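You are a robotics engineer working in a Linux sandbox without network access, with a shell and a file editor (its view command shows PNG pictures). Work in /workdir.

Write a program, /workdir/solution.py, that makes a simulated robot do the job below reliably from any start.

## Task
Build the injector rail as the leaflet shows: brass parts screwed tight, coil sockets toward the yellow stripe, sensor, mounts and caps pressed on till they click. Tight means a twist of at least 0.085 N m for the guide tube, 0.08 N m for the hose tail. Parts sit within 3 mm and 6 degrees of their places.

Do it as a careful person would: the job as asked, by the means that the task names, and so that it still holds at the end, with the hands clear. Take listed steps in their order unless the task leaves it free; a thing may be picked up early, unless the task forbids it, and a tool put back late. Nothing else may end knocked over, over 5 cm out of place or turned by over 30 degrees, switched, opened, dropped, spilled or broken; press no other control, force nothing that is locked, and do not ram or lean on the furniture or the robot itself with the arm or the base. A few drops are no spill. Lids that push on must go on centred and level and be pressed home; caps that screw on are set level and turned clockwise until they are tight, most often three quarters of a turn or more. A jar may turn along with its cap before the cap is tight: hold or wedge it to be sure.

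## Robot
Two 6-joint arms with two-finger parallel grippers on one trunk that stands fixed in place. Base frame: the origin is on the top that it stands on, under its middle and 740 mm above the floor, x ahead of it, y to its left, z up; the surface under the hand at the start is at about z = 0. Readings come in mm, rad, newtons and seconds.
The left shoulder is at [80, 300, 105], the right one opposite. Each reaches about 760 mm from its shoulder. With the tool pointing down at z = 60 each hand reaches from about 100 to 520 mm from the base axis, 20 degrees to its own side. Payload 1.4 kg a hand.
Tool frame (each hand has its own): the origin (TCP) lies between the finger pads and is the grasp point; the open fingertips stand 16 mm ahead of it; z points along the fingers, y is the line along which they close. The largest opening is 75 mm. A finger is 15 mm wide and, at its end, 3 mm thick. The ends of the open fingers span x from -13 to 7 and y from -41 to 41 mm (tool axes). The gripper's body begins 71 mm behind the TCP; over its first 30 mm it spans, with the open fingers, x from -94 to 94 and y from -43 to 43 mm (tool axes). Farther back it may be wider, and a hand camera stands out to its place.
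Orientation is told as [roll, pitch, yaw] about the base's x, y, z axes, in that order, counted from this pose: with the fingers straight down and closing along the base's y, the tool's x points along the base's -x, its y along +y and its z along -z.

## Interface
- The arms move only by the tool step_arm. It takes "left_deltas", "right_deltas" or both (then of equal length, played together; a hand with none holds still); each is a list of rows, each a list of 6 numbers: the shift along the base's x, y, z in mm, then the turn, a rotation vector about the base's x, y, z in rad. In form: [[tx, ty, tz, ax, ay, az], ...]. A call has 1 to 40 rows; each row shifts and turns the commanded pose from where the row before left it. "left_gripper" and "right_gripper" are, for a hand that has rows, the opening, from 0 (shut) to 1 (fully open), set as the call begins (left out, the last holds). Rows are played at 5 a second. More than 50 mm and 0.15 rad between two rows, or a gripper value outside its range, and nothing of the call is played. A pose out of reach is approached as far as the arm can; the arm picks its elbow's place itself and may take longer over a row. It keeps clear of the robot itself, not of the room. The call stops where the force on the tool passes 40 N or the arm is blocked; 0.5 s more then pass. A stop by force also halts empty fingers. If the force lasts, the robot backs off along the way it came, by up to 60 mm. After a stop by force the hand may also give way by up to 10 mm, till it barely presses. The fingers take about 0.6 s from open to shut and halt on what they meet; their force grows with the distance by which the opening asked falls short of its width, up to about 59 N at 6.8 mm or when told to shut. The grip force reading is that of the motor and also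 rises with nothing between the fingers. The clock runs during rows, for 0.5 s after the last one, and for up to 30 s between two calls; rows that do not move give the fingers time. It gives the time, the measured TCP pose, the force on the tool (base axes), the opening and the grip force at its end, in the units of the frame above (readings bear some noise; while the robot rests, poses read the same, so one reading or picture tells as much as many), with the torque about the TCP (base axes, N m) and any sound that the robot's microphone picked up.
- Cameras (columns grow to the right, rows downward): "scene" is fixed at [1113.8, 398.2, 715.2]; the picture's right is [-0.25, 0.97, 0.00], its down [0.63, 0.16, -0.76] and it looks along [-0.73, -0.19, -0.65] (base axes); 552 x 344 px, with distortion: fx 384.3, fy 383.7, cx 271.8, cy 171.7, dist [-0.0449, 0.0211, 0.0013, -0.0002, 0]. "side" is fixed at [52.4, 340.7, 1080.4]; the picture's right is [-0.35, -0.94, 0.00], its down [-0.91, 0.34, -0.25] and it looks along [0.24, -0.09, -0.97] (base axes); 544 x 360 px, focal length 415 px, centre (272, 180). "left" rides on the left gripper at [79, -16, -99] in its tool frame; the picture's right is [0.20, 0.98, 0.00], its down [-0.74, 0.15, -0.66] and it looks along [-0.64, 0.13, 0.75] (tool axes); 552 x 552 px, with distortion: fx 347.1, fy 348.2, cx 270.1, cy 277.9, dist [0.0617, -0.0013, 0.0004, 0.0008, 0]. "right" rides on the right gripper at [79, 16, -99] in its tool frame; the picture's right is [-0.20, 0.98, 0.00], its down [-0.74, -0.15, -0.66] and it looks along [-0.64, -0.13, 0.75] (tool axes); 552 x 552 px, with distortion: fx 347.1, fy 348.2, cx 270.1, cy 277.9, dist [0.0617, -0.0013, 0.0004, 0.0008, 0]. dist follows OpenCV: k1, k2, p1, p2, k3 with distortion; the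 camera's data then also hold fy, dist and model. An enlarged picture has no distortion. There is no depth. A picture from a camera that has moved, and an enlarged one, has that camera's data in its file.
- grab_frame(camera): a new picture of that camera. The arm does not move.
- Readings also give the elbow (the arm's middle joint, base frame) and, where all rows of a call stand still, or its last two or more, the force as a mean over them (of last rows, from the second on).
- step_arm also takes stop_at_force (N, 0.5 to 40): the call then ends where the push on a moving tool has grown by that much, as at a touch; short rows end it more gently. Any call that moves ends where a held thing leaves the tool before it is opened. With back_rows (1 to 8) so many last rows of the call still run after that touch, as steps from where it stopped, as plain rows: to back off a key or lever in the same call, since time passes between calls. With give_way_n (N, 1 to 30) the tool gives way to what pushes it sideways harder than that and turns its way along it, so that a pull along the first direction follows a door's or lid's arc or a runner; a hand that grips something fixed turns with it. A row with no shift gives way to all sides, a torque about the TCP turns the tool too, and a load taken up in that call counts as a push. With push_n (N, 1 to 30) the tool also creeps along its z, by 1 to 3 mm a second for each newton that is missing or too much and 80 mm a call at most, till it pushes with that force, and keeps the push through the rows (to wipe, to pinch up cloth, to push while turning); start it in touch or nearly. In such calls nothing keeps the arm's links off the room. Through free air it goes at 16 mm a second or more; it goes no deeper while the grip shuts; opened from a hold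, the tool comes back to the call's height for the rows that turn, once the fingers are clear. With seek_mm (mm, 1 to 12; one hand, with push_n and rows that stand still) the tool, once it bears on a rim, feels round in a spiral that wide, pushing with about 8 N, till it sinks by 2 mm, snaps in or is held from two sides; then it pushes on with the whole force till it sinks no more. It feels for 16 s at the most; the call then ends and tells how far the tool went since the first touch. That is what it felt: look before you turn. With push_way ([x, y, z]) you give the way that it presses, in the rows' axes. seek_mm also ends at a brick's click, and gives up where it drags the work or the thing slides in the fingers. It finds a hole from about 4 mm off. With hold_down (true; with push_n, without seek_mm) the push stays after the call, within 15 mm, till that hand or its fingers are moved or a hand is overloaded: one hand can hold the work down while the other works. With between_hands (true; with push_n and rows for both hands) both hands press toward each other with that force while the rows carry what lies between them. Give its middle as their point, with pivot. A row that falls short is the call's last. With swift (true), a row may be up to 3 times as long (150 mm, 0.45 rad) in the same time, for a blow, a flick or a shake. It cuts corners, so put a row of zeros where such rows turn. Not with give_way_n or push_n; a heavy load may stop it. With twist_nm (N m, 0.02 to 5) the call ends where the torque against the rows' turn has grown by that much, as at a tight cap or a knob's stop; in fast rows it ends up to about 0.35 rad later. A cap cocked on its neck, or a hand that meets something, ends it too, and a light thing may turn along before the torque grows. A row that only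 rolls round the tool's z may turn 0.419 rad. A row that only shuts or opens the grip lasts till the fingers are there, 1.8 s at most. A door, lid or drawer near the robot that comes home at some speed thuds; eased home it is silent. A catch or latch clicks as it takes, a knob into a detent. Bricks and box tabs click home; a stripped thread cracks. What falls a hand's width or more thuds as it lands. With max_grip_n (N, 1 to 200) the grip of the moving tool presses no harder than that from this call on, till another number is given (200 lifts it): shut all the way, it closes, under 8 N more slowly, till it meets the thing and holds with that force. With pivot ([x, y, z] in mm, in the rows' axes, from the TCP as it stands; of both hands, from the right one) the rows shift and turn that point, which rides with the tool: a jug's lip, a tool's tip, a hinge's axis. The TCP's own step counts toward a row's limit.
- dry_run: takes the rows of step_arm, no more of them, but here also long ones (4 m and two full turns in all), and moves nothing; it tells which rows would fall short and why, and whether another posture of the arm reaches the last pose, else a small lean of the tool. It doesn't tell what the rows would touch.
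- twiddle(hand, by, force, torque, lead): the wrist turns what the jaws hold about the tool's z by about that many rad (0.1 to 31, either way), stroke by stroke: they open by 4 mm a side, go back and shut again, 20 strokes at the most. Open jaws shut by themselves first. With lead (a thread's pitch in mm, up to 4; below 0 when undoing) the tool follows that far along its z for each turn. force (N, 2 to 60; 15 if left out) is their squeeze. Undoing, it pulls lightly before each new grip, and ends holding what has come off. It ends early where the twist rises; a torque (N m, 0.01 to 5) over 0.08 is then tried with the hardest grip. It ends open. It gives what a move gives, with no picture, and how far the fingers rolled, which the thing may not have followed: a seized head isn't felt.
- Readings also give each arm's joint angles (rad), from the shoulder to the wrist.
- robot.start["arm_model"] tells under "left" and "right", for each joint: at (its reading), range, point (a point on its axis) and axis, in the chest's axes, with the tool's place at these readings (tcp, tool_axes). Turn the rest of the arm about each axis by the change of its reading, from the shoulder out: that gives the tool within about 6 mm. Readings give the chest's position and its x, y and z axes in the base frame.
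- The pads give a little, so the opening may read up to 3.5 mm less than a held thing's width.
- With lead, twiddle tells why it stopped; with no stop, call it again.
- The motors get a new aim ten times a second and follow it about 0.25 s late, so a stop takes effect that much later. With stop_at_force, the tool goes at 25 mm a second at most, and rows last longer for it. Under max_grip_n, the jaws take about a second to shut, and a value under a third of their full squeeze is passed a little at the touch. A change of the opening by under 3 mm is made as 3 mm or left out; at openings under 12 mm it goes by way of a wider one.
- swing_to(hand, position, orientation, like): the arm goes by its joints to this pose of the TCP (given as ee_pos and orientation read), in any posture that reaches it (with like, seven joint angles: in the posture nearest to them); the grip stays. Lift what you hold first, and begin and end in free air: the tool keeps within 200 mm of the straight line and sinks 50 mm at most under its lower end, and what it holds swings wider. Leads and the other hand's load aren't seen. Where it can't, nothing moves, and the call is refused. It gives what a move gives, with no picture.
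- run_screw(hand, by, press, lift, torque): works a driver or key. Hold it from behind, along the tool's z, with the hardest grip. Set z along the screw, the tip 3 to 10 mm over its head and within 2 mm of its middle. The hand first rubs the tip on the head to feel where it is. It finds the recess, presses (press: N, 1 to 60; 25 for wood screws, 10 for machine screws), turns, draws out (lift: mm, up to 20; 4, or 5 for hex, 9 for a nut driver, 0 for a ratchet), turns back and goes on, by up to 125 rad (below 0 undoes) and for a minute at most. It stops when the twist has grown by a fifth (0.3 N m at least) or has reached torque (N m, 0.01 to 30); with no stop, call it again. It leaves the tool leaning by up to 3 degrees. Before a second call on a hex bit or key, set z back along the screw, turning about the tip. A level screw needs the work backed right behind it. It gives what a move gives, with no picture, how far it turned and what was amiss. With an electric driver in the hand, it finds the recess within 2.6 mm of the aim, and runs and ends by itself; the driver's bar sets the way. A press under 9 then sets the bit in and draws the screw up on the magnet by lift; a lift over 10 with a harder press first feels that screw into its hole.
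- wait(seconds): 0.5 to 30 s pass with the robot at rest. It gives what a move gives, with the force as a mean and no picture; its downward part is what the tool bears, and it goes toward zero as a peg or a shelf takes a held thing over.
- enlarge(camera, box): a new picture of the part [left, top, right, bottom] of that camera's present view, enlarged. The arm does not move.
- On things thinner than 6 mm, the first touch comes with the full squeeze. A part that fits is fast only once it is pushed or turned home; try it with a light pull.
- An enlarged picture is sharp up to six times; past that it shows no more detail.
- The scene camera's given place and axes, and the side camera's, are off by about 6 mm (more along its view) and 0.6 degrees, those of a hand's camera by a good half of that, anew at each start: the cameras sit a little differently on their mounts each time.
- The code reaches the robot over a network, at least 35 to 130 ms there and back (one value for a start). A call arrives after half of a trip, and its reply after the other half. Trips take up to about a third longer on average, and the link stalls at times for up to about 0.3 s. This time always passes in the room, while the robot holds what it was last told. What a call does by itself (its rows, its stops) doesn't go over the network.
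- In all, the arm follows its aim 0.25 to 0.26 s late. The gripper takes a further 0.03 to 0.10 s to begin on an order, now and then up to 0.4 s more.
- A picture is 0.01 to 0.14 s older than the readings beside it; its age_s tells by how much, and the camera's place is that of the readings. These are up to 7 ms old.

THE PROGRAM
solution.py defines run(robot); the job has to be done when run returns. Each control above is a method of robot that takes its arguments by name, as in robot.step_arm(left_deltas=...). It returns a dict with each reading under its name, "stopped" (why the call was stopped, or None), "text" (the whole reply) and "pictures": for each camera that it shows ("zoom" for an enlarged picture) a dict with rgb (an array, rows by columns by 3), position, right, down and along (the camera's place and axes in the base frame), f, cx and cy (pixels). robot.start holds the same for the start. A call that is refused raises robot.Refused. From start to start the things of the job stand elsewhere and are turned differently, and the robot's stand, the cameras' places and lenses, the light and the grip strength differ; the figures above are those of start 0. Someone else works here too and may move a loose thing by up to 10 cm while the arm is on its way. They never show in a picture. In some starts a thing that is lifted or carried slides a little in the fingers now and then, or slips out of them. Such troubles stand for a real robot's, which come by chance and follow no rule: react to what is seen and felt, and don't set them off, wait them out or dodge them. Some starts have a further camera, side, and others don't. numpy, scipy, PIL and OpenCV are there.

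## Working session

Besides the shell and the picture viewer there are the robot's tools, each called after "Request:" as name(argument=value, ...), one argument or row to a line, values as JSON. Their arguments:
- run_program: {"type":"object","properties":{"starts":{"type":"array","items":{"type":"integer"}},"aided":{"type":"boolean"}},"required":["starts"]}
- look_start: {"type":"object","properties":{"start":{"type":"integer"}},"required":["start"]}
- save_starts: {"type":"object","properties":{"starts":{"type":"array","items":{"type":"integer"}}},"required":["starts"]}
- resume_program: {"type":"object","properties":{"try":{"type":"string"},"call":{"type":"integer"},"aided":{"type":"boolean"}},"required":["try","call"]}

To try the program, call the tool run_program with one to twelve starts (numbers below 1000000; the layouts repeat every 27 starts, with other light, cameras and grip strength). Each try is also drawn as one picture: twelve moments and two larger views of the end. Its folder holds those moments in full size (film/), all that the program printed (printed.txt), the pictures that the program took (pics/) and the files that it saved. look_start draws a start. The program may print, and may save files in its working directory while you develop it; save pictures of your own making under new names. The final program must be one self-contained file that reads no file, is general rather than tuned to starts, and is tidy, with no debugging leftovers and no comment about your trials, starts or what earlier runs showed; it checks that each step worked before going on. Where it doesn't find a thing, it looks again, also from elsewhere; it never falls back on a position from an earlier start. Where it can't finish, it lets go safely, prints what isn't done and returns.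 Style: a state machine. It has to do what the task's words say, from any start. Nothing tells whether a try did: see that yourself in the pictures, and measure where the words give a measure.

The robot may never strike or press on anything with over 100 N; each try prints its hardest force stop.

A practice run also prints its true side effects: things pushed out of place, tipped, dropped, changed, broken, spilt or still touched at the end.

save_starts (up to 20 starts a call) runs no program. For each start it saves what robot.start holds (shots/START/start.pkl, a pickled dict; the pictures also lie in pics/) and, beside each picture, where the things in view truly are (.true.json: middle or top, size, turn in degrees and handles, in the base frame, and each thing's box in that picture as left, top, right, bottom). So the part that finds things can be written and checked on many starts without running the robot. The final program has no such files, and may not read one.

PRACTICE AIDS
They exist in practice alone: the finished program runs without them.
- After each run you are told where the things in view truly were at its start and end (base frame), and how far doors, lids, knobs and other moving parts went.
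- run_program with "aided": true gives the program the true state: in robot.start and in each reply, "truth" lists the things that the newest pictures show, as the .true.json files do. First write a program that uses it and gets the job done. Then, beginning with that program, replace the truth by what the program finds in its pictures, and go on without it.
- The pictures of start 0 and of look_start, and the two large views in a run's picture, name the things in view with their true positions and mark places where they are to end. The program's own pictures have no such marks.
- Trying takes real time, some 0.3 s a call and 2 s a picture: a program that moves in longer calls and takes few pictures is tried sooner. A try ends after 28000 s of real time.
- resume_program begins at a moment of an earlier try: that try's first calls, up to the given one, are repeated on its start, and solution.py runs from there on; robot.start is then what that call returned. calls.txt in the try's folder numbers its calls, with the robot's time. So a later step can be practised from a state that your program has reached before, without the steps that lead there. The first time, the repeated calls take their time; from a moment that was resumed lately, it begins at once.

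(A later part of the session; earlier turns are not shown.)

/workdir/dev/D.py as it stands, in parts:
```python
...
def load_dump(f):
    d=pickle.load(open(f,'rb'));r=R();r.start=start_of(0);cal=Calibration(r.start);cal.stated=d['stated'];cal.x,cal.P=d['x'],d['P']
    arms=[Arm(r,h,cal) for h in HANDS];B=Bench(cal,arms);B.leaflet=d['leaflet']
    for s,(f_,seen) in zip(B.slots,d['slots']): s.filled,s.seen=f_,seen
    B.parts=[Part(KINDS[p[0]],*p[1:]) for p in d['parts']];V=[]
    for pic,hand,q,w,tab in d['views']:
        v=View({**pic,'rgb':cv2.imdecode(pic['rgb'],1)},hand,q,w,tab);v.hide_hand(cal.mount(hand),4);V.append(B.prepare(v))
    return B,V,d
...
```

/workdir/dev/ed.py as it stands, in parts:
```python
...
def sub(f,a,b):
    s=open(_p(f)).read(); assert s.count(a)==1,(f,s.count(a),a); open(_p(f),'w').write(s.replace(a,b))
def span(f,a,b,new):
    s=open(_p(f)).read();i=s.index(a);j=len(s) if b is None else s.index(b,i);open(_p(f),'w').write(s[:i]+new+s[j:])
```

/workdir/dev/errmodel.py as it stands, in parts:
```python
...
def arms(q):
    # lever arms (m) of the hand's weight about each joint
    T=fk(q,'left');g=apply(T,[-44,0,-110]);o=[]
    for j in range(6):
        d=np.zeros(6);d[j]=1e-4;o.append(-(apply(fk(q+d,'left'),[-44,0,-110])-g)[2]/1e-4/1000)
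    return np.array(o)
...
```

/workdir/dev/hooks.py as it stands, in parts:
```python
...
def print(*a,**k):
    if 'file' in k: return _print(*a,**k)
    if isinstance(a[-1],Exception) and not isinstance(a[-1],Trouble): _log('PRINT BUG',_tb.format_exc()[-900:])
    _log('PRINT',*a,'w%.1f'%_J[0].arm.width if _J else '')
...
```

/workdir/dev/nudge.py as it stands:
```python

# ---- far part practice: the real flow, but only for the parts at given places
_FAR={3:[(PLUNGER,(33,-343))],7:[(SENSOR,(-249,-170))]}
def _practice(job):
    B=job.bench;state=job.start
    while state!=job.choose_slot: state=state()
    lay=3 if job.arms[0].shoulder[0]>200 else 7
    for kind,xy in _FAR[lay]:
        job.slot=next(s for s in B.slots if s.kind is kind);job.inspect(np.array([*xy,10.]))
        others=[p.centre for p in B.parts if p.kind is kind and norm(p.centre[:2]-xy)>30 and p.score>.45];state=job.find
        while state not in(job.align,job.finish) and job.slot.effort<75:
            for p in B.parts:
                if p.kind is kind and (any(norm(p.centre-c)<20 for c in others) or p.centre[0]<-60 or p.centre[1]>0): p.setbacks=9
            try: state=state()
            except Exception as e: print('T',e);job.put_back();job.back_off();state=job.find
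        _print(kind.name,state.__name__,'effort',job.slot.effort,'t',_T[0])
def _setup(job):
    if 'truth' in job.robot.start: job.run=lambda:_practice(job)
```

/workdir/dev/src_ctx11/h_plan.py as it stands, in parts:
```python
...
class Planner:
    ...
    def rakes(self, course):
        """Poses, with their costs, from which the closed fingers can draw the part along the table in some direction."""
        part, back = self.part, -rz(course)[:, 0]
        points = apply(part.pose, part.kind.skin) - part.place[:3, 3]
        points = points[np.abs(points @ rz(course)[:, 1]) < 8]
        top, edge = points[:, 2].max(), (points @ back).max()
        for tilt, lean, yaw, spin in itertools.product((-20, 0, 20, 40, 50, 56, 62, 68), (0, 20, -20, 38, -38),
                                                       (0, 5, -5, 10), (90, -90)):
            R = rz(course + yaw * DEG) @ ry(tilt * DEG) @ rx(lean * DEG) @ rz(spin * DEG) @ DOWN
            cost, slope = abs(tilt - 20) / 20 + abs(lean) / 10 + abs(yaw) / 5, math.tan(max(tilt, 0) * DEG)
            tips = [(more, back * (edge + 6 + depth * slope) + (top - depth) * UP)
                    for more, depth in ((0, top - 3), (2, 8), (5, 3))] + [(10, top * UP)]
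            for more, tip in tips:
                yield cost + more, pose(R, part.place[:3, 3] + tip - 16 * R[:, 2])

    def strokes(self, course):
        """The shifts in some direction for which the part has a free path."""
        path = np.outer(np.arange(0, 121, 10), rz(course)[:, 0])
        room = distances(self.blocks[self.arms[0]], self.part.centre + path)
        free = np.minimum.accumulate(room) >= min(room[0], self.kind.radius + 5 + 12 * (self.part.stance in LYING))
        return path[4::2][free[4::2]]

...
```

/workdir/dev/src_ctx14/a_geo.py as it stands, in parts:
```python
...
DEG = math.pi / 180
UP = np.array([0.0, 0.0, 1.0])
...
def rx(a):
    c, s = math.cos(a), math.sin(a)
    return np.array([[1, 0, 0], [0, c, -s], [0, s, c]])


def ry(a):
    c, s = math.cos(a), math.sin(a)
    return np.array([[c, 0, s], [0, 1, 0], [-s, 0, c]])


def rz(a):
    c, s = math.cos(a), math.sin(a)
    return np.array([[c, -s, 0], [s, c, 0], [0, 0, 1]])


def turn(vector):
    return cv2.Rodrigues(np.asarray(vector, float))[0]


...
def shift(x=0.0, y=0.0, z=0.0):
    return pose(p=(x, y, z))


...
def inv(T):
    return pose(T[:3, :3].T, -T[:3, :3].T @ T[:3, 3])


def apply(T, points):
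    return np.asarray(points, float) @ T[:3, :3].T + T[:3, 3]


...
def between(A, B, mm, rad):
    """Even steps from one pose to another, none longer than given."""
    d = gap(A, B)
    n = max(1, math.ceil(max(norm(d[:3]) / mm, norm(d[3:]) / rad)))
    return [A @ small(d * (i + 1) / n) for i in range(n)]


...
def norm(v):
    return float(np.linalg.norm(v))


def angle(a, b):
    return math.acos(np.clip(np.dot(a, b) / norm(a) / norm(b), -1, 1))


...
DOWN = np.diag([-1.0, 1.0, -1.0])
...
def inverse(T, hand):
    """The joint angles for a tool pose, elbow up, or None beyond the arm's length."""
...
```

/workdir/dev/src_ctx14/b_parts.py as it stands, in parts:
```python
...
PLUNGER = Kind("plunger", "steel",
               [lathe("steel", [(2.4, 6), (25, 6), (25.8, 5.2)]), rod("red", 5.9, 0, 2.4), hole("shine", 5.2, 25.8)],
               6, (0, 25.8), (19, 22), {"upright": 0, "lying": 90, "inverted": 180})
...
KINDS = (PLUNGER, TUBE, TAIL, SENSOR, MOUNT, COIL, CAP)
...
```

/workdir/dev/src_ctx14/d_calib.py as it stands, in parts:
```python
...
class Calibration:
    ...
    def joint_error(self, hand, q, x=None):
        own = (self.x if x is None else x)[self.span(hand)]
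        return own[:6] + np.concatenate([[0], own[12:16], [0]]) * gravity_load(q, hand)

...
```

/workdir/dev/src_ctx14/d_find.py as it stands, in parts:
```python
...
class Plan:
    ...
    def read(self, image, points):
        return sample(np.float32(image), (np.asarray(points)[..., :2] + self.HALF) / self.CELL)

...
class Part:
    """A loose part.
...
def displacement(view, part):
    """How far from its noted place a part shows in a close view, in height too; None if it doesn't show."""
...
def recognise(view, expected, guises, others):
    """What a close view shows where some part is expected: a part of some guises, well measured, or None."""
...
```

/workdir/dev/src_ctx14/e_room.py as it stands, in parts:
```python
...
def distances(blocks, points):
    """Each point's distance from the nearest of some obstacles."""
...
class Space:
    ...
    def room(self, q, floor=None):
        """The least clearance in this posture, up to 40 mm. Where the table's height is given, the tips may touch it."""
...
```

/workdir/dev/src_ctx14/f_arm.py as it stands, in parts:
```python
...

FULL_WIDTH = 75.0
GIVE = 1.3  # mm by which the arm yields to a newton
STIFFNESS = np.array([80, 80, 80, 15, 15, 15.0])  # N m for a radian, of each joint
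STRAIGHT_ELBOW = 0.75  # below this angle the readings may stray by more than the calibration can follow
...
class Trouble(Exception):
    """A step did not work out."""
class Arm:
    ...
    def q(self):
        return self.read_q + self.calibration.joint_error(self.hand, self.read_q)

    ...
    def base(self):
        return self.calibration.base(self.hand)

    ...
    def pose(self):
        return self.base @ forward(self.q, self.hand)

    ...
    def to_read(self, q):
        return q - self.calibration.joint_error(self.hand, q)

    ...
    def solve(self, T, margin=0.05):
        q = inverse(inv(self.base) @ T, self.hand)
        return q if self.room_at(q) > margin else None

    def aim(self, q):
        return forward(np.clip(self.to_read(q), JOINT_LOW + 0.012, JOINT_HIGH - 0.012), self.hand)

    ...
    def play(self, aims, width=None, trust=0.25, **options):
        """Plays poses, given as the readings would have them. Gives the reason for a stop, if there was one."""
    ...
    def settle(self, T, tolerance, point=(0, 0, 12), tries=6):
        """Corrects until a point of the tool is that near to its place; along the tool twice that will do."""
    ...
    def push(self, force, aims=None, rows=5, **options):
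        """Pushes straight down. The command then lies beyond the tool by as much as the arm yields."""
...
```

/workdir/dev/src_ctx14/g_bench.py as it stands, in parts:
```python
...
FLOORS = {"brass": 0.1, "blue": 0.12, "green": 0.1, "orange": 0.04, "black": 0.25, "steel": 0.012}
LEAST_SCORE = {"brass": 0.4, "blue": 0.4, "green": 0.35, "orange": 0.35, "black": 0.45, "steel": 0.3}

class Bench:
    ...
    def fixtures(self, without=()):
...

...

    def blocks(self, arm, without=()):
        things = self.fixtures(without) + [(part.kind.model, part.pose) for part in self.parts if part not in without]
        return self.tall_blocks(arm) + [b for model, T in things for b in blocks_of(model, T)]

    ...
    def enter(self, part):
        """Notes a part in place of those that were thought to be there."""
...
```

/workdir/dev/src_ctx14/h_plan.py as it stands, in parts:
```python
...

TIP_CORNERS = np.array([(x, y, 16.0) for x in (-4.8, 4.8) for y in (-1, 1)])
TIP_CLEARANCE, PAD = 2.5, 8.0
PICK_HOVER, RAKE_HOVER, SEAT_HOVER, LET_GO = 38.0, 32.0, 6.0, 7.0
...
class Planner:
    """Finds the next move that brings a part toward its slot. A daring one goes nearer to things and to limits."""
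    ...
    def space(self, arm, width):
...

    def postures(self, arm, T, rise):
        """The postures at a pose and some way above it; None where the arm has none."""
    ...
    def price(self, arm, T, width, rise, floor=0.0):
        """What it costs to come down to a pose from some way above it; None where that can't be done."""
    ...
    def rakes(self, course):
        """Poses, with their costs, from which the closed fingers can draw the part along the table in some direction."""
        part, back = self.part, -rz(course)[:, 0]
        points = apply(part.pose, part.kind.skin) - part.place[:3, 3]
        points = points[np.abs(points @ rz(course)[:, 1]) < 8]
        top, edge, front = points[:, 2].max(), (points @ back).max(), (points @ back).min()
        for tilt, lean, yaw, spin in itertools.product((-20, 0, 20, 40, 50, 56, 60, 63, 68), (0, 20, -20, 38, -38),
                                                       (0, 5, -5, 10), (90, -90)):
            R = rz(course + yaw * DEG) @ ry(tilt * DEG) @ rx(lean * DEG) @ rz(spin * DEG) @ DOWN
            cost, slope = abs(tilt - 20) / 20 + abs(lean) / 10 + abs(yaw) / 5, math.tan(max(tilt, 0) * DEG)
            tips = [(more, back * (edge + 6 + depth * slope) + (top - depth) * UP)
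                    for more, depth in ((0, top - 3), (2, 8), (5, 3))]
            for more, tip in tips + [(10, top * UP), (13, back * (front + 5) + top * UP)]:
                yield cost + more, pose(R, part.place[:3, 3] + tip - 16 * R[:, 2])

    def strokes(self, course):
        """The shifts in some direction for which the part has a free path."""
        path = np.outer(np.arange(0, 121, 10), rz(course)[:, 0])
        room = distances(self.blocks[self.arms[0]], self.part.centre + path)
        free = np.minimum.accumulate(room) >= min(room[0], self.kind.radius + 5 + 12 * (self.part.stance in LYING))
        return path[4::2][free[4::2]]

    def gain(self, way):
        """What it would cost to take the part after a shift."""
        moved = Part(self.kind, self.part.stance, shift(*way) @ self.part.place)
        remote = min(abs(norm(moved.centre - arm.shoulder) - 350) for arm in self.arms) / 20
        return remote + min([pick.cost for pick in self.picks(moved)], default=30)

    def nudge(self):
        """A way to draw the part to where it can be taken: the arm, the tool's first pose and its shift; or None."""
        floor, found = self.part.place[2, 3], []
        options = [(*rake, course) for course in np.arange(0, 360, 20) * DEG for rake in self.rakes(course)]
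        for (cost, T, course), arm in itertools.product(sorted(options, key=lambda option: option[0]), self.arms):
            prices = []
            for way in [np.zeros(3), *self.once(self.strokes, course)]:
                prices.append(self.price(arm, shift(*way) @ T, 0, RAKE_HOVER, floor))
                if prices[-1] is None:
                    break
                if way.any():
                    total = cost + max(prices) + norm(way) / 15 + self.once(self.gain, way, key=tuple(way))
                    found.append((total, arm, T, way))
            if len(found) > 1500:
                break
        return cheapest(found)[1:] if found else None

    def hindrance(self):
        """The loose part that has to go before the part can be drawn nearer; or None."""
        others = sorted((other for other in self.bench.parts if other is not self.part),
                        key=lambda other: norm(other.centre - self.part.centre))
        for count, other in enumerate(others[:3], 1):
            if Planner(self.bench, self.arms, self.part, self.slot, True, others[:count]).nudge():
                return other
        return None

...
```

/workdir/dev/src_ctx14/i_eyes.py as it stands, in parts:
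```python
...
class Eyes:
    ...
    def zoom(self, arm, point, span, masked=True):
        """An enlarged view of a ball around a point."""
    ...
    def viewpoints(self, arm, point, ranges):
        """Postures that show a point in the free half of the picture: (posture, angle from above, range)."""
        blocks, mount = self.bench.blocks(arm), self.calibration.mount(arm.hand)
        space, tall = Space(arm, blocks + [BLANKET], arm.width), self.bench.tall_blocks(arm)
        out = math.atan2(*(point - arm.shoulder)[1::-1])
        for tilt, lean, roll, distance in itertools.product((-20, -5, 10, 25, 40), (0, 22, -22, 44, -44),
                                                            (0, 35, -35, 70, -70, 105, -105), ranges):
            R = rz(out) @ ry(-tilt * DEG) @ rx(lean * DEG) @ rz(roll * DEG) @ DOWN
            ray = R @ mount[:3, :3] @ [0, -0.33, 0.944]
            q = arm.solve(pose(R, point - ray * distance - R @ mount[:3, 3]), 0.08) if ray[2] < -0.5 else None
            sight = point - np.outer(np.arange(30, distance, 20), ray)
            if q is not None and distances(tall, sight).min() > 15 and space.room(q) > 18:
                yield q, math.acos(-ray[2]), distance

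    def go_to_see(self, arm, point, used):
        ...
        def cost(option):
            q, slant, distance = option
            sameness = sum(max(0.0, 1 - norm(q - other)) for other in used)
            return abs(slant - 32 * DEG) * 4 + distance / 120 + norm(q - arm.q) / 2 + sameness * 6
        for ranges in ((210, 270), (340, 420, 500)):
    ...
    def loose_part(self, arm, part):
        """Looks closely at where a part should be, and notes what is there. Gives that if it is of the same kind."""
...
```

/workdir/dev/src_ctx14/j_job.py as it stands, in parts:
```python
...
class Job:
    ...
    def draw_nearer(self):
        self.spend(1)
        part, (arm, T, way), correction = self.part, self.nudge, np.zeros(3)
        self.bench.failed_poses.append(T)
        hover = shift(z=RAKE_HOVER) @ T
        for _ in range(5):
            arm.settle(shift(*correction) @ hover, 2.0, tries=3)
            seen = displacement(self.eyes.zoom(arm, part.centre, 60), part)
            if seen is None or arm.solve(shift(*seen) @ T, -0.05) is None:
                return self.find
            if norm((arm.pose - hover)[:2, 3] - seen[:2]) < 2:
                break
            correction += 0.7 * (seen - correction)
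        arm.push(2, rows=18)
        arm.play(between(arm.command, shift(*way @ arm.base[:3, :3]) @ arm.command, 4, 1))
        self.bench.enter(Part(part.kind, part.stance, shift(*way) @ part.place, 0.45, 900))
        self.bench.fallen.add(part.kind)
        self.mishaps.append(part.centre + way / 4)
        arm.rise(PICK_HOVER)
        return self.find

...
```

```bash
cd /workdir && python - <<'E'
exec(open('dev/ed.py').read())
span('h_plan.py','        top, edge, front = points','    def strokes','''        top, edge = points[:, 2].max(), (points @ back).max()
        for tilt, lean, yaw, spin in itertools.product((-20, 0, 20, 40, 50, 55, 59, 62, 65, 68, 71, 74),
                                                       (0, 20, -20, 38, -38), (0, 7, -7), (90, -90)):
            R = rz(course + yaw * DEG) @ ry(tilt * DEG) @ rx(lean * DEG) @ rz(spin * DEG) @ DOWN
            cost, slope = abs(tilt - 20) / 20 + abs(lean) / 10 + abs(yaw) / 5, math.tan(max(tilt, 0) * DEG)
            for more, depth in ((0, top - 3), (2, 8), (5, 3), (8, 1), (11, -0.5)):
                tip = part.place[:3, 3] + back * (edge + 6 + depth * slope) + (top - depth) * UP
                yield cost + more, pose(R, tip - R @ TIP)

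    def courses(self, arm):
        """The directions in which an arm may draw the part. Near the end of its reach, it has to draw it straight in."""
        home = (arm.shoulder - self.part.centre)[:2]
        return [course for course in np.arange(0, 360, 20) * DEG
                if norm(home) < FAR_OUT or angle(home, rz(course)[:2, 0]) < 21 * DEG]

''')
sub('h_plan.py','TIP_CORNERS = np.array([(x, y, 16.0) for x in (-4.8, 4.8) for y in (-1, 1)])','''TIP = np.array([0, 0, 16.0])
TIP_CORNERS = TIP + [(x, y, 0) for x in (-4.8, 4.8) for y in (-1, 1)]''')
sub('h_plan.py','TIP_CLEARANCE, PAD = 2.5, 8.0','TIP_CLEARANCE, PAD, FAR_OUT = 2.5, 8.0, 715.0')
sub('h_plan.py','for arm in self.arms) / 20\n','for arm in self.arms) / 8\n')
sub('h_plan.py','''        options = [(*rake, course) for course in np.arange(0, 360, 20) * DEG for rake in self.rakes(course)]
        for (cost, T, course), arm in itertools.product(sorted(options, key=lambda option: option[0]), self.arms):
''','''        options = [(*rake, course, arm) for arm in self.arms for course in self.courses(arm) for rake in self.rakes(course)]
        for cost, T, course, arm in sorted(options, key=lambda option: option[0]):
''')
sub('h_plan.py','others = sorted((other for other in self.bench.parts if other is not self.part),','others = sorted((other for other in self.bench.sighted() if other is not self.part),')
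sub('g_bench.py','''    def blocks(self, arm, without=()):
        things = self.fixtures(without) + [(part.kind.model, part.pose) for part in self.parts if part not in without]
''','''    def sighted(self):
        return [part for part in self.parts if part.seen_from < GUESSED]

    def blocks(self, arm, without=()):
        things = self.fixtures(without) + [(part.kind.model, part.pose) for part in self.sighted() if part not in without]
''')
sub('g_bench.py','''LEAST_SCORE = {''','''GUESSED = 2000.0  # the distance from which a part counts as seen where it is only expected
LEAST_SCORE = {''')
span('j_job.py','        hover = shift(z=RAKE_HOVER) @ T\n','        self.bench.fallen.add(part.kind)\n        self.mishaps','''        hover = shift(z=RAKE_HOVER) @ T
        for _ in range(5):
            arm.settle(arm.stretched(shift(*correction) @ hover), 2.0, TIP, 3)
            seen = displacement(self.eyes.zoom(arm, part.centre, 60), part)
            if seen is None:
                self.eyes.loose_part(arm, part)
                return self.find
            if norm((apply(arm.pose, TIP) - apply(hover, TIP) - seen)[:2]) < 2:
                break
            correction += 0.7 * (seen - correction)
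        arm.push(2, rows=18)
        arm.play(between(arm.command, shift(*way @ arm.base[:3, :3]) @ arm.command, 4, 1))
        for place in (part.place, shift(*way) @ part.place):
            self.bench.enter(Part(part.kind, part.stance, place, 0.45, GUESSED))
''')
sub('f_arm.py','''    def aim(self, q):''','''    def stretched(self, T):
        """A pose, or where it is out of reach, one with flatter fingers whose tips get as near as they can."""
        tip = apply(T, TIP)
        out = (tip - self.shoulder) * [1, 1, 0] / norm((tip - self.shoulder)[:2])
        for step in range(20):
            R = turn(np.cross(out, UP) * min(step, 6) * DEG) @ T[:3, :3]
            flatter = pose(R, tip - out * max(step - 6, 0) - R @ TIP)
            if self.solve(flatter, 0.02) is not None:
                return flatter
        raise Trouble("a pose is out of reach")

    def aim(self, q):''')
sub('h_plan.py','TIP = np.array([0, 0, 16.0])\n','')
sub('f_arm.py','FULL_WIDTH = 75.0\n','FULL_WIDTH = 75.0\nTIP = np.array([0, 0, 16.0])\n')
sub('i_eyes.py','if q is not None and distances(tall, sight).min() > 15 and space.room(q) > 18:','if q is not None and q[2] > 0.55 and distances(tall, sight).min() > 15 and space.room(q) > 18:')
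sub('i_eyes.py','''            return abs(slant - 32 * DEG) * 4 + distance / 120 + norm(q - arm.q) / 2 + sameness * 6''','''            strain = max(0.0, STRAIGHT_ELBOW - q[2])
            return abs(slant - 32 * DEG) * 4 + distance / 120 + norm(q - arm.q) / 2 + sameness * 6 + strain * 8''')
E
grep -n "16" src/j_job.py src/h_plan.py | head; time python dev/mock2.py 84 7 2>&1 | tail -30
```

```text
src/j_job.py:7:PRESS_FORCES = (10, 16, 21, 26, 31, 34)
src/j_job.py:147:        options, reach, self.offset = [], shift(z=-PAD if width else -16), np.eye(4)
src/j_job.py:490:        width, z = (2 * kind.radius + 11, kind.grips[-1] + PAD) if gripping else (0, kind.length + 16 + 4)
src/h_plan.py:11:    met = y[(z < 16 + margin) & (x < 4.8 + margin) & (x > 0.9 * z - 19.2 - 1.35 * margin)]
src/h_plan.py:63:    width = 2 * (kind.radius + aside) / math.cos(skew) + 16 * abs(math.tan(skew))
src/h_plan.py:199:        rolls = (0, 16, -16, 45, -45, 75, -75) if self.kind is COIL else (0, 180, 12, -12, 168, -168)
   nudge plunger upright [  30. -340.   13.] r [782, 754] leaf [-199. -345.] base [766. -37.] gap 37 None 0s
   nudge plunger upright [  30. -340.   13.] r [782, 754] leaf [-199. -345.] base [766. -37.] gap 37 ('right', array([-21., 118.,   0.])) 1s
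   nudge cap upright [  20. -285.    8.] r [734, 701] leaf [-211. -291.] base [711. -40.] gap 32 ('right', array([-14.,  79.,   0.])) 7s
   nudge plunger upright [  30. -340.   13.] r [782, 754] leaf [-199. -345.] base [766. -37.] gap 47 ('right', array([-21., 118.,   0.])) 1s
   lean guide tube -63.0 right 28 18 sweep 1.5
   lean guide tube -21.0 right 20 22 sweep 1.8
   lean guide tube 21.0 right 10 28 sweep 2.4
   lean guide tube 63.0 right 10 43 sweep 3.7
   lean mount -104.0 right 28 18 sweep 1.5
   84 SEARCH sensor []
   lean coil -63.0 right 28 19 sweep 1.6
   lean coil -21.0 right 20 22 sweep 1.8
   lean cap -63.0 right 28 12 sweep 1.0
   lean cap -21.0 right 20 8 sweep 0.6
   lean cap 21.0 left 20 17 sweep 1.4
   lean cap 63.0 right 10 23 sweep 1.9
84 L3 rakes 2 ##########.######### robot 1638s calls 806 picks 36 cpu 151s right
   nudge sensor lying [-248. -170.    9.] r [291, 309] leaf [-489.  -79.] base [73.  9.] gap 8 ('right', array([ 7., 39.,  0.])) 25s
   nudge sensor lying [-248. -170.    9.] r [291, 309] leaf [-489.  -79.] base [73.  9.] gap 8 ('right', array([ 7., 39.,  0.])) 24s
7 L7 rakes 1 #################### robot 1397s calls 682 picks 33 cpu 84s right
real	3m59.206s
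user	3m57.928s
sys	0m0.185s
```

```bash
cd /workdir && cat src/*.py dev/hooks.py dev/nudge.py > solution.py && python -c "import solution"
```

```text
(no output)
```

Request:
run_program(
  starts=[165,192,219,246,273,300],
  aided=true,
)

```text
start 165: the program ran to its end; ended at 395 s after 195 calls; force stops 0; side effects: none; picture: runs/042_start165/film.png
truly, at the start (base frame, mm): plunger middle [557.0, -221.0, 13.0], turned -95.0 degrees; injector coil middle [174.0, 228.0, 14.0], turned 94.0 degrees; plunger middle [304.0, -142.0, 13.0], turned 97.0 degrees; injector coil middle [420.0, 165.0, 14.0], turned 163.0 degrees; plunger middle [490.0, -128.0, 13.0], turned 68.0 degrees; injector coil middle [230.0, 99.0, 14.0], turned 178.0 degrees; plunger middle [769.0, -39.0, 13.0], turned -108.0 degrees; injector coil middle [191.0, 16.0, 14.0], turned 142.0 degrees; guide tube middle [427.0, 95.0, 10.0], turned -14.0 degrees; coil cap middle [301.0, 75.0, 8.0], turned -39.0 degrees; guide tube middle [257.0, 185.0, 10.0], turned 58.0 degrees; coil cap middle [714.0, -43.0, 8.0], turned 1.0 degrees; guide tube middle [323.0, -93.0, 10.0], turned -32.0 degrees; coil cap middle [396.0, -129.0, 8.0], turned -171.0 degrees; guide tube middle [169.0, -67.0, 10.0], turned 81.0 degrees; coil cap middle [687.0, 147.0, 8.0], turned 66.0 degrees
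truly, at the end (base frame, mm): plunger middle [557.0, -221.0, 13.0], turned -95.0 degrees; injector coil middle [174.0, 228.0, 14.0], turned 94.0 degrees; plunger middle [304.0, -142.0, 13.0], turned 97.0 degrees; injector coil middle [420.0, 165.0, 14.0], turned 163.0 degrees; plunger middle [490.0, -128.0, 13.0], turned 68.0 degrees; injector coil middle [230.0, 99.0, 14.0], turned 178.0 degrees; plunger middle [769.0, -39.0, 13.0], turned -108.0 degrees; injector coil middle [191.0, 16.0, 14.0], turned 142.0 degrees; guide tube middle [427.0, 95.0, 10.0], turned -14.0 degrees; coil cap middle [301.0, 75.0, 8.0], turned -39.0 degrees; guide tube middle [257.0, 185.0, 10.0], turned 58.0 degrees; coil cap middle [714.0, -43.0, 8.0], turned 1.0 degrees; guide tube middle [323.0, -93.0, 10.0], turned -32.0 degrees; coil cap middle [396.0, -129.0, 8.0], turned -171.0 degrees; guide tube middle [169.0, -67.0, 10.0], turned 81.0 degrees; coil cap middle [687.0, 147.0, 8.0], turned 66.0 degrees
plunger g effort 77.09999999999997 t 393.5
t 393 .................... effort 77 cpu 143

start 192: the program ran to its end; ended at 367 s after 182 calls; force stops 0; side effects: none; picture: runs/042_start192/film.png
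truly, at the start (base frame, mm): plunger middle [557.0, -221.0, 13.0], turned -95.0 degrees; injector coil middle [174.0, 228.0, 14.0], turned 94.0 degrees; plunger middle [304.0, -142.0, 13.0], turned 97.0 degrees; injector coil middle [420.0, 165.0, 14.0], turned 163.0 degrees; plunger middle [490.0, -128.0, 13.0], turned 68.0 degrees; injector coil middle [230.0, 99.0, 14.0], turned 178.0 degrees; plunger middle [769.0, -39.0, 13.0], turned -108.0 degrees; injector coil middle [191.0, 16.0, 14.0], turned 142.0 degrees; guide tube middle [427.0, 95.0, 10.0], turned -14.0 degrees; coil cap middle [301.0, 75.0, 8.0], turned -39.0 degrees; guide tube middle [257.0, 185.0, 10.0], turned 58.0 degrees; coil cap middle [714.0, -43.0, 8.0], turned 1.0 degrees; guide tube middle [323.0, -93.0, 10.0], turned -32.0 degrees; coil cap middle [396.0, -129.0, 8.0], turned -171.0 degrees; guide tube middle [169.0, -67.0, 10.0], turned 81.0 degrees; coil cap middle [687.0, 147.0, 8.0], turned 66.0 degrees
truly, at the end (base frame, mm): plunger middle [557.0, -221.0, 13.0], turned -95.0 degrees; injector coil middle [174.0, 228.0, 14.0], turned 94.0 degrees; plunger middle [304.0, -142.0, 13.0], turned 97.0 degrees; injector coil middle [420.0, 165.0, 14.0], turned 163.0 degrees; plunger middle [490.0, -128.0, 13.0], turned 68.0 degrees; injector coil middle [230.0, 99.0, 14.0], turned 178.0 degrees; plunger middle [769.0, -39.0, 13.0], turned -108.0 degrees; injector coil middle [191.0, 16.0, 14.0], turned 142.0 degrees; guide tube middle [427.0, 95.0, 10.0], turned -14.0 degrees; coil cap middle [301.0, 75.0, 8.0], turned -39.0 degrees; guide tube middle [257.0, 185.0, 10.0], turned 58.0 degrees; coil cap middle [714.0, -43.0, 8.0], turned 1.0 degrees; guide tube middle [323.0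, -93.0, 10.0], turned -32.0 degrees; coil cap middle [396.0, -129.0, 8.0], turned -171.0 degrees; guide tube middle [169.0, -67.0, 10.0], turned 81.0 degrees; coil cap middle [687.0, 147.0, 8.0], turned 66.0 degrees
plunger g effort 75.59999999999997 t 365.8
t 365 .................... effort 75 cpu 125

start 219: the program ran to its end; ended at 453 s after 208 calls; force stops 0; side effects: none; picture: runs/042_start219/film.png
truly, at the start (base frame, mm): plunger middle [557.0, -221.0, 13.0], turned -95.0 degrees; injector coil middle [174.0, 228.0, 14.0], turned 94.0 degrees; plunger middle [304.0, -142.0, 13.0], turned 97.0 degrees; injector coil middle [420.0, 165.0, 14.0], turned 163.0 degrees; plunger middle [490.0, -128.0, 13.0], turned 68.0 degrees; injector coil middle [230.0, 99.0, 14.0], turned 178.0 degrees; plunger middle [769.0, -39.0, 13.0], turned -108.0 degrees; injector coil middle [191.0, 16.0, 14.0], turned 142.0 degrees; guide tube middle [427.0, 95.0, 10.0], turned -14.0 degrees; coil cap middle [301.0, 75.0, 8.0], turned -39.0 degrees; guide tube middle [257.0, 185.0, 10.0], turned 58.0 degrees; coil cap middle [714.0, -43.0, 8.0], turned 1.0 degrees; guide tube middle [323.0, -93.0, 10.0], turned -32.0 degrees; coil cap middle [396.0, -129.0, 8.0], turned -171.0 degrees; guide tube middle [169.0, -67.0, 10.0], turned 81.0 degrees; coil cap middle [687.0, 147.0, 8.0], turned 66.0 degrees
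truly, at the end (base frame, mm): plunger middle [557.0, -221.0, 13.0], turned -95.0 degrees; injector coil middle [174.0, 228.0, 14.0], turned 94.0 degrees; plunger middle [304.0, -142.0, 13.0], turned 97.0 degrees; injector coil middle [420.0, 165.0, 14.0], turned 163.0 degrees; plunger middle [490.0, -128.0, 13.0], turned 68.0 degrees; injector coil middle [230.0, 99.0, 14.0], turned 178.0 degrees; plunger middle [769.0, -39.0, 13.0], turned -108.0 degrees; injector coil middle [191.0, 16.0, 14.0], turned 142.0 degrees; guide tube middle [427.0, 95.0, 10.0], turned -14.0 degrees; coil cap middle [301.0, 75.0, 8.0], turned -39.0 degrees; guide tube middle [257.0, 185.0, 10.0], turned 58.0 degrees; coil cap middle [618.0, -44.0, 8.0], turned 0.0 degrees; guide tube middle [323.0, -93.0, 10.0], turned -32.0 degrees; coil cap middle [396.0, -129.0, 8.0], turned -171.0 degrees; guide tube middle [169.0, -67.0, 10.0], turned 81.0 degrees; coil cap middle [687.0, 147.0, 8.0], turned 66.0 degrees
plunger g effort 76.59999999999997 t 450.8
t 450 .................... effort 76 cpu 172

start 246: the program ran to its end; ended at 416 s after 193 calls; force stops 0; side effects: none; picture: runs/042_start246/film.png
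truly, at the start (base frame, mm): plunger middle [557.0, -221.0, 13.0], turned -95.0 degrees; injector coil middle [174.0, 228.0, 14.0], turned 94.0 degrees; plunger middle [304.0, -142.0, 13.0], turned 97.0 degrees; injector coil middle [420.0, 165.0, 14.0], turned 163.0 degrees; plunger middle [490.0, -128.0, 13.0], turned 68.0 degrees; injector coil middle [230.0, 99.0, 14.0], turned 178.0 degrees; plunger middle [769.0, -39.0, 13.0], turned -108.0 degrees; injector coil middle [191.0, 16.0, 14.0], turned 142.0 degrees; guide tube middle [427.0, 95.0, 10.0], turned -14.0 degrees; coil cap middle [301.0, 75.0, 8.0], turned -39.0 degrees; guide tube middle [257.0, 185.0, 10.0], turned 58.0 degrees; coil cap middle [714.0, -43.0, 8.0], turned 1.0 degrees; guide tube middle [323.0, -93.0, 10.0], turned -32.0 degrees; coil cap middle [396.0, -129.0, 8.0], turned -171.0 degrees; guide tube middle [169.0, -67.0, 10.0], turned 81.0 degrees; coil cap middle [687.0, 147.0, 8.0], turned 66.0 degrees
truly, at the end (base frame, mm): plunger middle [557.0, -221.0, 13.0], turned -95.0 degrees; injector coil middle [174.0, 228.0, 14.0], turned 94.0 degrees; plunger middle [304.0, -142.0, 13.0], turned 97.0 degrees; injector coil middle [420.0, 165.0, 14.0], turned 163.0 degrees; plunger middle [490.0, -128.0, 13.0], turned 68.0 degrees; injector coil middle [230.0, 99.0, 14.0], turned 178.0 degrees; plunger middle [769.0, -39.0, 13.0], turned -108.0 degrees; injector coil middle [191.0, 16.0, 14.0], turned 142.0 degrees; guide tube middle [427.0, 95.0, 10.0], turned -14.0 degrees; coil cap middle [301.0, 75.0, 8.0], turned -39.0 degrees; guide tube middle [257.0, 185.0, 10.0], turned 58.0 degrees; coil cap middle [638.0, -42.0, 8.0], turned -1.0 degrees; guide tube middle [323.0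, -93.0, 10.0], turned -32.0 degrees; coil cap middle [396.0, -129.0, 8.0], turned -171.0 degrees; guide tube middle [169.0, -67.0, 10.0], turned 81.0 degrees; coil cap middle [687.0, 147.0, 8.0], turned 66.0 degrees
plunger g effort 75.59999999999997 t 413.5
t 413 .................... effort 75 cpu 145

start 273: the program ran to its end; ended at 448 s after 204 calls; force stops 0; side effects: none; picture: runs/042_start273/film.png
truly, at the start (base frame, mm): plunger middle [557.0, -221.0, 13.0], turned -95.0 degrees; injector coil middle [174.0, 228.0, 14.0], turned 94.0 degrees; plunger middle [304.0, -142.0, 13.0], turned 97.0 degrees; injector coil middle [420.0, 165.0, 14.0], turned 163.0 degrees; plunger middle [490.0, -128.0, 13.0], turned 68.0 degrees; injector coil middle [230.0, 99.0, 14.0], turned 178.0 degrees; plunger middle [769.0, -39.0, 13.0], turned -108.0 degrees; injector coil middle [191.0, 16.0, 14.0], turned 142.0 degrees; guide tube middle [427.0, 95.0, 10.0], turned -14.0 degrees; coil cap middle [301.0, 75.0, 8.0], turned -39.0 degrees; guide tube middle [257.0, 185.0, 10.0], turned 58.0 degrees; coil cap middle [714.0, -43.0, 8.0], turned 1.0 degrees; guide tube middle [323.0, -93.0, 10.0], turned -32.0 degrees; coil cap middle [396.0, -129.0, 8.0], turned -171.0 degrees; guide tube middle [169.0, -67.0, 10.0], turned 81.0 degrees; coil cap middle [687.0, 147.0, 8.0], turned 66.0 degrees
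truly, at the end (base frame, mm): plunger middle [557.0, -221.0, 13.0], turned -95.0 degrees; injector coil middle [174.0, 228.0, 14.0], turned 94.0 degrees; plunger middle [304.0, -142.0, 13.0], turned 97.0 degrees; injector coil middle [420.0, 165.0, 14.0], turned 163.0 degrees; plunger middle [490.0, -128.0, 13.0], turned 68.0 degrees; injector coil middle [230.0, 99.0, 14.0], turned 178.0 degrees; plunger middle [769.0, -39.0, 13.0], turned -108.0 degrees; injector coil middle [191.0, 16.0, 14.0], turned 142.0 degrees; guide tube middle [427.0, 95.0, 10.0], turned -14.0 degrees; coil cap middle [301.0, 75.0, 8.0], turned -39.0 degrees; guide tube middle [257.0, 185.0, 10.0], turned 58.0 degrees; coil cap middle [714.0, -43.0, 8.0], turned 1.0 degrees; guide tube middle [323.0, -93.0, 10.0], turned -32.0 degrees; coil cap middle [396.0, -129.0, 8.0], turned -171.0 degrees; guide tube middle [169.0, -67.0, 10.0], turned 81.0 degrees; coil cap middle [687.0, 147.0, 8.0], turned 66.0 degrees
plunger g effort 75.19999999999996 t 445.4
t 445 .................... effort 75 cpu 158

start 300: the program ran to its end; ended at 504 s after 228 calls; force stops 0; side effects: none; picture: runs/042_start300/film.png
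truly, at the start (base frame, mm): plunger middle [557.0, -221.0, 13.0], turned -95.0 degrees; injector coil middle [174.0, 228.0, 14.0], turned 94.0 degrees; plunger middle [304.0, -142.0, 13.0], turned 97.0 degrees; injector coil middle [420.0, 165.0, 14.0], turned 163.0 degrees; plunger middle [490.0, -128.0, 13.0], turned 68.0 degrees; injector coil middle [230.0, 99.0, 14.0], turned 178.0 degrees; plunger middle [769.0, -39.0, 13.0], turned -108.0 degrees; injector coil middle [191.0, 16.0, 14.0], turned 142.0 degrees; guide tube middle [427.0, 95.0, 10.0], turned -14.0 degrees; coil cap middle [301.0, 75.0, 8.0], turned -39.0 degrees; guide tube middle [257.0, 185.0, 10.0], turned 58.0 degrees; coil cap middle [714.0, -43.0, 8.0], turned 1.0 degrees; guide tube middle [323.0, -93.0, 10.0], turned -32.0 degrees; coil cap middle [396.0, -129.0, 8.0], turned -171.0 degrees; guide tube middle [169.0, -67.0, 10.0], turned 81.0 degrees; coil cap middle [687.0, 147.0, 8.0], turned 66.0 degrees
truly, at the end (base frame, mm): plunger middle [557.0, -221.0, 13.0], turned -95.0 degrees; injector coil middle [174.0, 228.0, 14.0], turned 94.0 degrees; plunger middle [304.0, -142.0, 13.0], turned 97.0 degrees; injector coil middle [420.0, 165.0, 14.0], turned 163.0 degrees; plunger middle [490.0, -128.0, 13.0], turned 68.0 degrees; injector coil middle [230.0, 99.0, 14.0], turned 178.0 degrees; plunger middle [769.0, -39.0, 13.0], turned -108.0 degrees; injector coil middle [191.0, 16.0, 14.0], turned 142.0 degrees; guide tube middle [427.0, 95.0, 10.0], turned -14.0 degrees; coil cap middle [301.0, 75.0, 8.0], turned -39.0 degrees; guide tube middle [257.0, 185.0, 10.0], turned 58.0 degrees; coil cap middle [621.0, -23.0, 8.0], turned -19.0 degrees; guide tube middle [323.0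, -93.0, 10.0], turned -32.0 degrees; coil cap middle [396.0, -129.0, 8.0], turned -171.0 degrees; guide tube middle [169.0, -67.0, 10.0], turned 81.0 degrees; coil cap middle [687.0, 147.0, 8.0], turned 66.0 degrees
plunger g effort 75.19999999999997 t 502.4
t 502 .................... effort 75 cpu 180
```

```bash
cd /workdir; for s in 165 219; do grep "nudge\|displacement\|DRAW\|MAKE_WAY\|PRINT\|before rise\|loose plunger .*sup 0.[5-9]\|loose cap\|SEARCH\|COMB" runs/042_start$s/log.txt | cut -c1-150 | head -34; echo; done
```

```text
  85.5   loose plunger upright [  35.9 -342.7   12.9] sup 0.83 upright d[-1.5 -1.4 -1.3] z-1.3 dyaw 1
  85.5   nudge right tip[ 5.4 -9.3 26.4] ax[ 4.6 -8.  -3.7] way[-20.   34.6   0. ]
 152.7   loose plunger upright [  34.4 -344.1   11.6] sup 0.80 upright d[-0.5 -6.5  0.6] z-0.7 dyaw -6
 152.7   nudge None
 152.7 MAKE_WAY #77 
 152.7   nudge None
 152.7   nudge None
 152.7   nudge None
 152.7 PRINT T no way to take the plunger w0.0
 159.9   loose plunger upright [  33.9 -350.6   12.2] sup 0.91 upright d[ 2.2  2.4 -0. ] z-0.7 dyaw 12
 159.9   nudge None
 159.9 MAKE_WAY #80 
 159.9   nudge None
 159.9   nudge None
 159.9   nudge None
 159.9 PRINT T no way to take the plunger w0.0
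 165.3   loose plunger upright [  36.1 -348.2   12.2] sup 0.92 upright d[-1.5  0.5 -0.6] z-1.3 dyaw -7
 165.3   nudge None
 165.3 MAKE_WAY #83 
 165.3   nudge None
 165.3   nudge None
 165.3   nudge None
 165.3 PRINT T no way to take the plunger w0.0
 179.2   loose plunger upright [  34.7 -347.7   11.7] sup 0.80 upright d[ 1.1 -0.4 -0.3] z-1.6 dyaw -2
 179.2   nudge None
 179.2 MAKE_WAY #89 
 179.2   nudge None
 179.2   nudge None
 179.2   nudge None
 179.2 PRINT T no way to take the plunger w0.0
 179.2 SEARCH #89 
 207.1   loose plunger upright [  41.2 -340.6   12.9] sup 0.93 upright d[ 0.9 -2.5 -0.3] z-0.3 dyaw 2
 207.1   nudge None
 207.1 MAKE_WAY #104 

  77.3   loose plunger upright [  32.1 -340.4   12.9] sup 0.82 upright d[-0.2 -4.8 -1.3] z-1.3 dyaw 1
  77.3   nudge right tip[ 5.5 -9.4 26.4] ax[ 5.5 -7.2 -4.2] way[-20.   34.6   0. ]
 139.5   loose plunger upright [  31.9 -345.2   11.6] sup 0.90 upright d[ 1.1 -2.  -0.8] z-2.1 dyaw 4
 139.5   nudge None
 139.5 MAKE_WAY #76 
 139.5   nudge None
 139.5   nudge None
 139.5   nudge None
 139.5 PRINT T no way to take the plunger w0.0
 155.8   loose plunger upright [  41.6 -338.3   12.9] sup 0.82 upright d[-6.1 -7.5 -0.9] z-0.9 dyaw 2
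 155.8   nudge None
 155.8 MAKE_WAY #85 
 155.8   nudge None
 155.8   nudge None
 155.8   nudge None
 155.8 PRINT T no way to take the plunger w0.0
 166.6   loose plunger upright [  31.1 -347.    12.9] sup 0.82 upright d[ 3.1  1.6 -1.2] z-1.2 dyaw 2
 166.6   nudge None
 166.6 MAKE_WAY #91 
 166.6   nudge None
 166.6   nudge None
 166.6   nudge None
 166.6 PRINT T no way to take the plunger w0.0
 174.3   loose plunger upright [  34.2 -345.3   11.7] sup 0.89 upright d[-1.  -0.3 -0.8] z-2.1 dyaw -2
 174.3   nudge None
 174.3 MAKE_WAY #94 
 174.3   nudge None
 174.3   nudge None
 174.3   nudge None
 174.3 PRINT T no way to take the plunger w0.0
 180.5   loose plunger upright [  33.2 -345.7   10.9] sup 0.81 upright d[ 0.3 -2.7 -0.1] z-2.1 dyaw -5
 180.5   nudge None
 180.5 MAKE_WAY #97 
 180.5   nudge None
```

```bash
cd /workdir && cat dev/D.py; cat > dev/far.py <<'E'
exec(open('/workdir/dev/D.py').read())
import collections
for s in sys.argv[1:]:
  for f in sorted(glob.glob('/workdir/runs/042_start%s/d_*_loose.pkl'%s))[1:12:3]:
    B,V,d=load_dump(f)[:3]
    k,st,pl=d['extra']
    if pl[1,3]>-330 or abs(pl[0,3]-33)>25: continue
    p=Part(KINDS[k],st,pl);p=recognise(V[0],p,[(PLUNGER,'upright')],[])
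    B.parts=[x for x in B.parts if norm(x.centre-p.centre)>20];B.parts.append(p)
    arm=B.arms[1];others=sorted((o for o in B.parts if o is not p),key=lambda o:norm(o.centre-p.centre))
    P=Planner(B,B.arms,p,B.slots[0],True,others[:3]);C=collections.Counter()
    for c in P.courses(arm):
        for cost,T in P.rakes(c):
            q=inverse(inv(arm.base)@T,'right');q2=inverse(inv(arm.base)@shift(z=RAKE_HOVER)@T,'right')
            if q is None: C['ik']+=1
            elif P.postures(arm,T,RAKE_HOVER) is None: C['room %s'%('elbow' if min(q[2],arm.to_read(q)[2])<.38 else 'other')]+=1
            elif P.price(arm,T,0,RAKE_HOVER,p.place[2,3]) is None: C['price']+=1
            else: C['ok']+=1
    print(s,f[-14:-10],p.centre,'r %.0f'%norm((p.centre-arm.shoulder)[:2]),'in base',apply(inv(arm.base),p.centre),'err',B.calibration.joint_error('right',np.array([.35,1.4,.4,.2,0,-1.5])),dict(C),[len(P.strokes(c)) for c in P.courses(arm)])
E
python dev/far.py 165 219 192
```

```text
exec(open('/workdir/dev/L.py').read())
class R: pass
def load_dump(f):
    d=pickle.load(open(f,'rb'));r=R();r.start=start_of(0);cal=Calibration(r.start);cal.stated=d['stated'];cal.x,cal.P=d['x'],d['P']
    arms=[Arm(r,h,cal) for h in HANDS];B=Bench(cal,arms);B.leaflet=d['leaflet']
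    for s,(f_,seen) in zip(B.slots,d['slots']): s.filled,s.seen=f_,seen
    B.parts=[Part(KINDS[p[0]],*p[1:]) for p in d['parts']];V=[]
    for pic,hand,q,w,tab in d['views']:
        v=View({**pic,'rgb':cv2.imdecode(pic['rgb'],1)},hand,q,w,tab);v.hide_hand(cal.mount(hand),4);V.append(B.prepare(v))
    return B,V,d
def crop(v,p,half=45,size=180):
    pl=apply(inv(v.camera),p);c=v.pixels(pl);h=half*v.f/pl[2];k=size/2/h
    im=cv2.warpAffine(np.clip(v.rgb,0,255).astype('u1'),np.float32([[k,0,-(c[0]-h)*k],[0,k,-(c[1]-h)*k]]),(size,size),flags=cv2.INTER_CUBIC)
    return im,lambda P:(v.pixels(apply(inv(v.camera),P))-c+h)*k
def drawpart(v,im,to,part,col=(0,255,0)):
    o=Outline(v,part.kind.model,inv(v.camera)@part.pose)
    for u in to(apply(part.pose,o.points)): cv2.circle(im,tuple(np.int32(u+.5)),0,col,-1)
165 0152 [  33.93 -350.58   12.26] r 779 in base [785.47 -18.67   6.91] err [ 0.03  0.    0.   -0.07  0.    0.04] {'ik': 3599, 'room elbow': 1} [5, 4]
165 0214 [  38.   -346.14   12.04] r 776 in base [781.43 -14.2    6.73] err [ 0.03  0.    0.   -0.07  0.    0.04] {'ik': 3591, 'room elbow': 7, 'room other': 1, 'price': 1} [5, 4]
165 0231 [  35.13 -347.22   12.23] r 776 in base [782.24 -17.15   6.91] err [ 0.03  0.    0.   -0.07  0.    0.04] {'ik': 3590, 'room elbow': 7, 'room other': 1, 'price': 2} [5, 4]
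219 0139 [  33.08 -347.22   10.84] r 775 in base [782.63 -20.71   6.74] err [ 0.03  0.01 -0.   -0.06  0.    0.04] {'ik': 3589, 'room elbow': 2, 'price': 9} [5, 3]
219 0155 [  35.53 -345.85   12.05] r 775 in base [781.52 -18.15   7.97] err [ 0.03  0.01 -0.   -0.06  0.    0.04] {'ik': 3589, 'room elbow': 2, 'price': 9} [5, 4]
219 0174 [  32.96 -345.46   11.06] r 774 in base [780.87 -20.66   6.97] err [ 0.03  0.01 -0.   -0.06  0.    0.04] {'ik': 3584, 'room elbow': 5, 'price': 11} [5, 3]
219 0246 [  35.81 -345.04   12.47] r 775 in base [780.74 -17.79   8.39] err [ 0.03  0.01 -0.   -0.06  0.    0.04] {'ik': 3587, 'room other': 1, 'price': 10, 'room elbow': 2} [5, 4]
192 0146 [  31.74 -350.59   10.95] r 778 in base [786.29 -22.42   7.28] err [ 0.03  0.   -0.   -0.07  0.    0.04] {'ik': 3598, 'room elbow': 1, 'price': 1} [5, 3]
192 0166 [  41.91 -345.27   12.48] r 778 in base [781.98 -11.8    8.94] err [ 0.03  0.   -0.   -0.07  0.    0.04] {'ik': 3598, 'room elbow': 1, 'price': 1} [5, 4]
192 0217 [  32.84 -347.5    11.42] r 776 in base [783.34 -20.91   8.05] err [ 0.03  0.   -0.   -0.06  0.    0.04] {'ik': 3590, 'room elbow': 1, 'price': 9} [5, 3]
192 0294 [  36.19 -345.3    11.18] r 775 in base [781.34 -17.84   7.55] err [ 0.03  0.    0.   -0.07  0.    0.04] {'ik': 3589, 'room other': 1, 'price': 9, 'room elbow': 1} [5, 4]
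```

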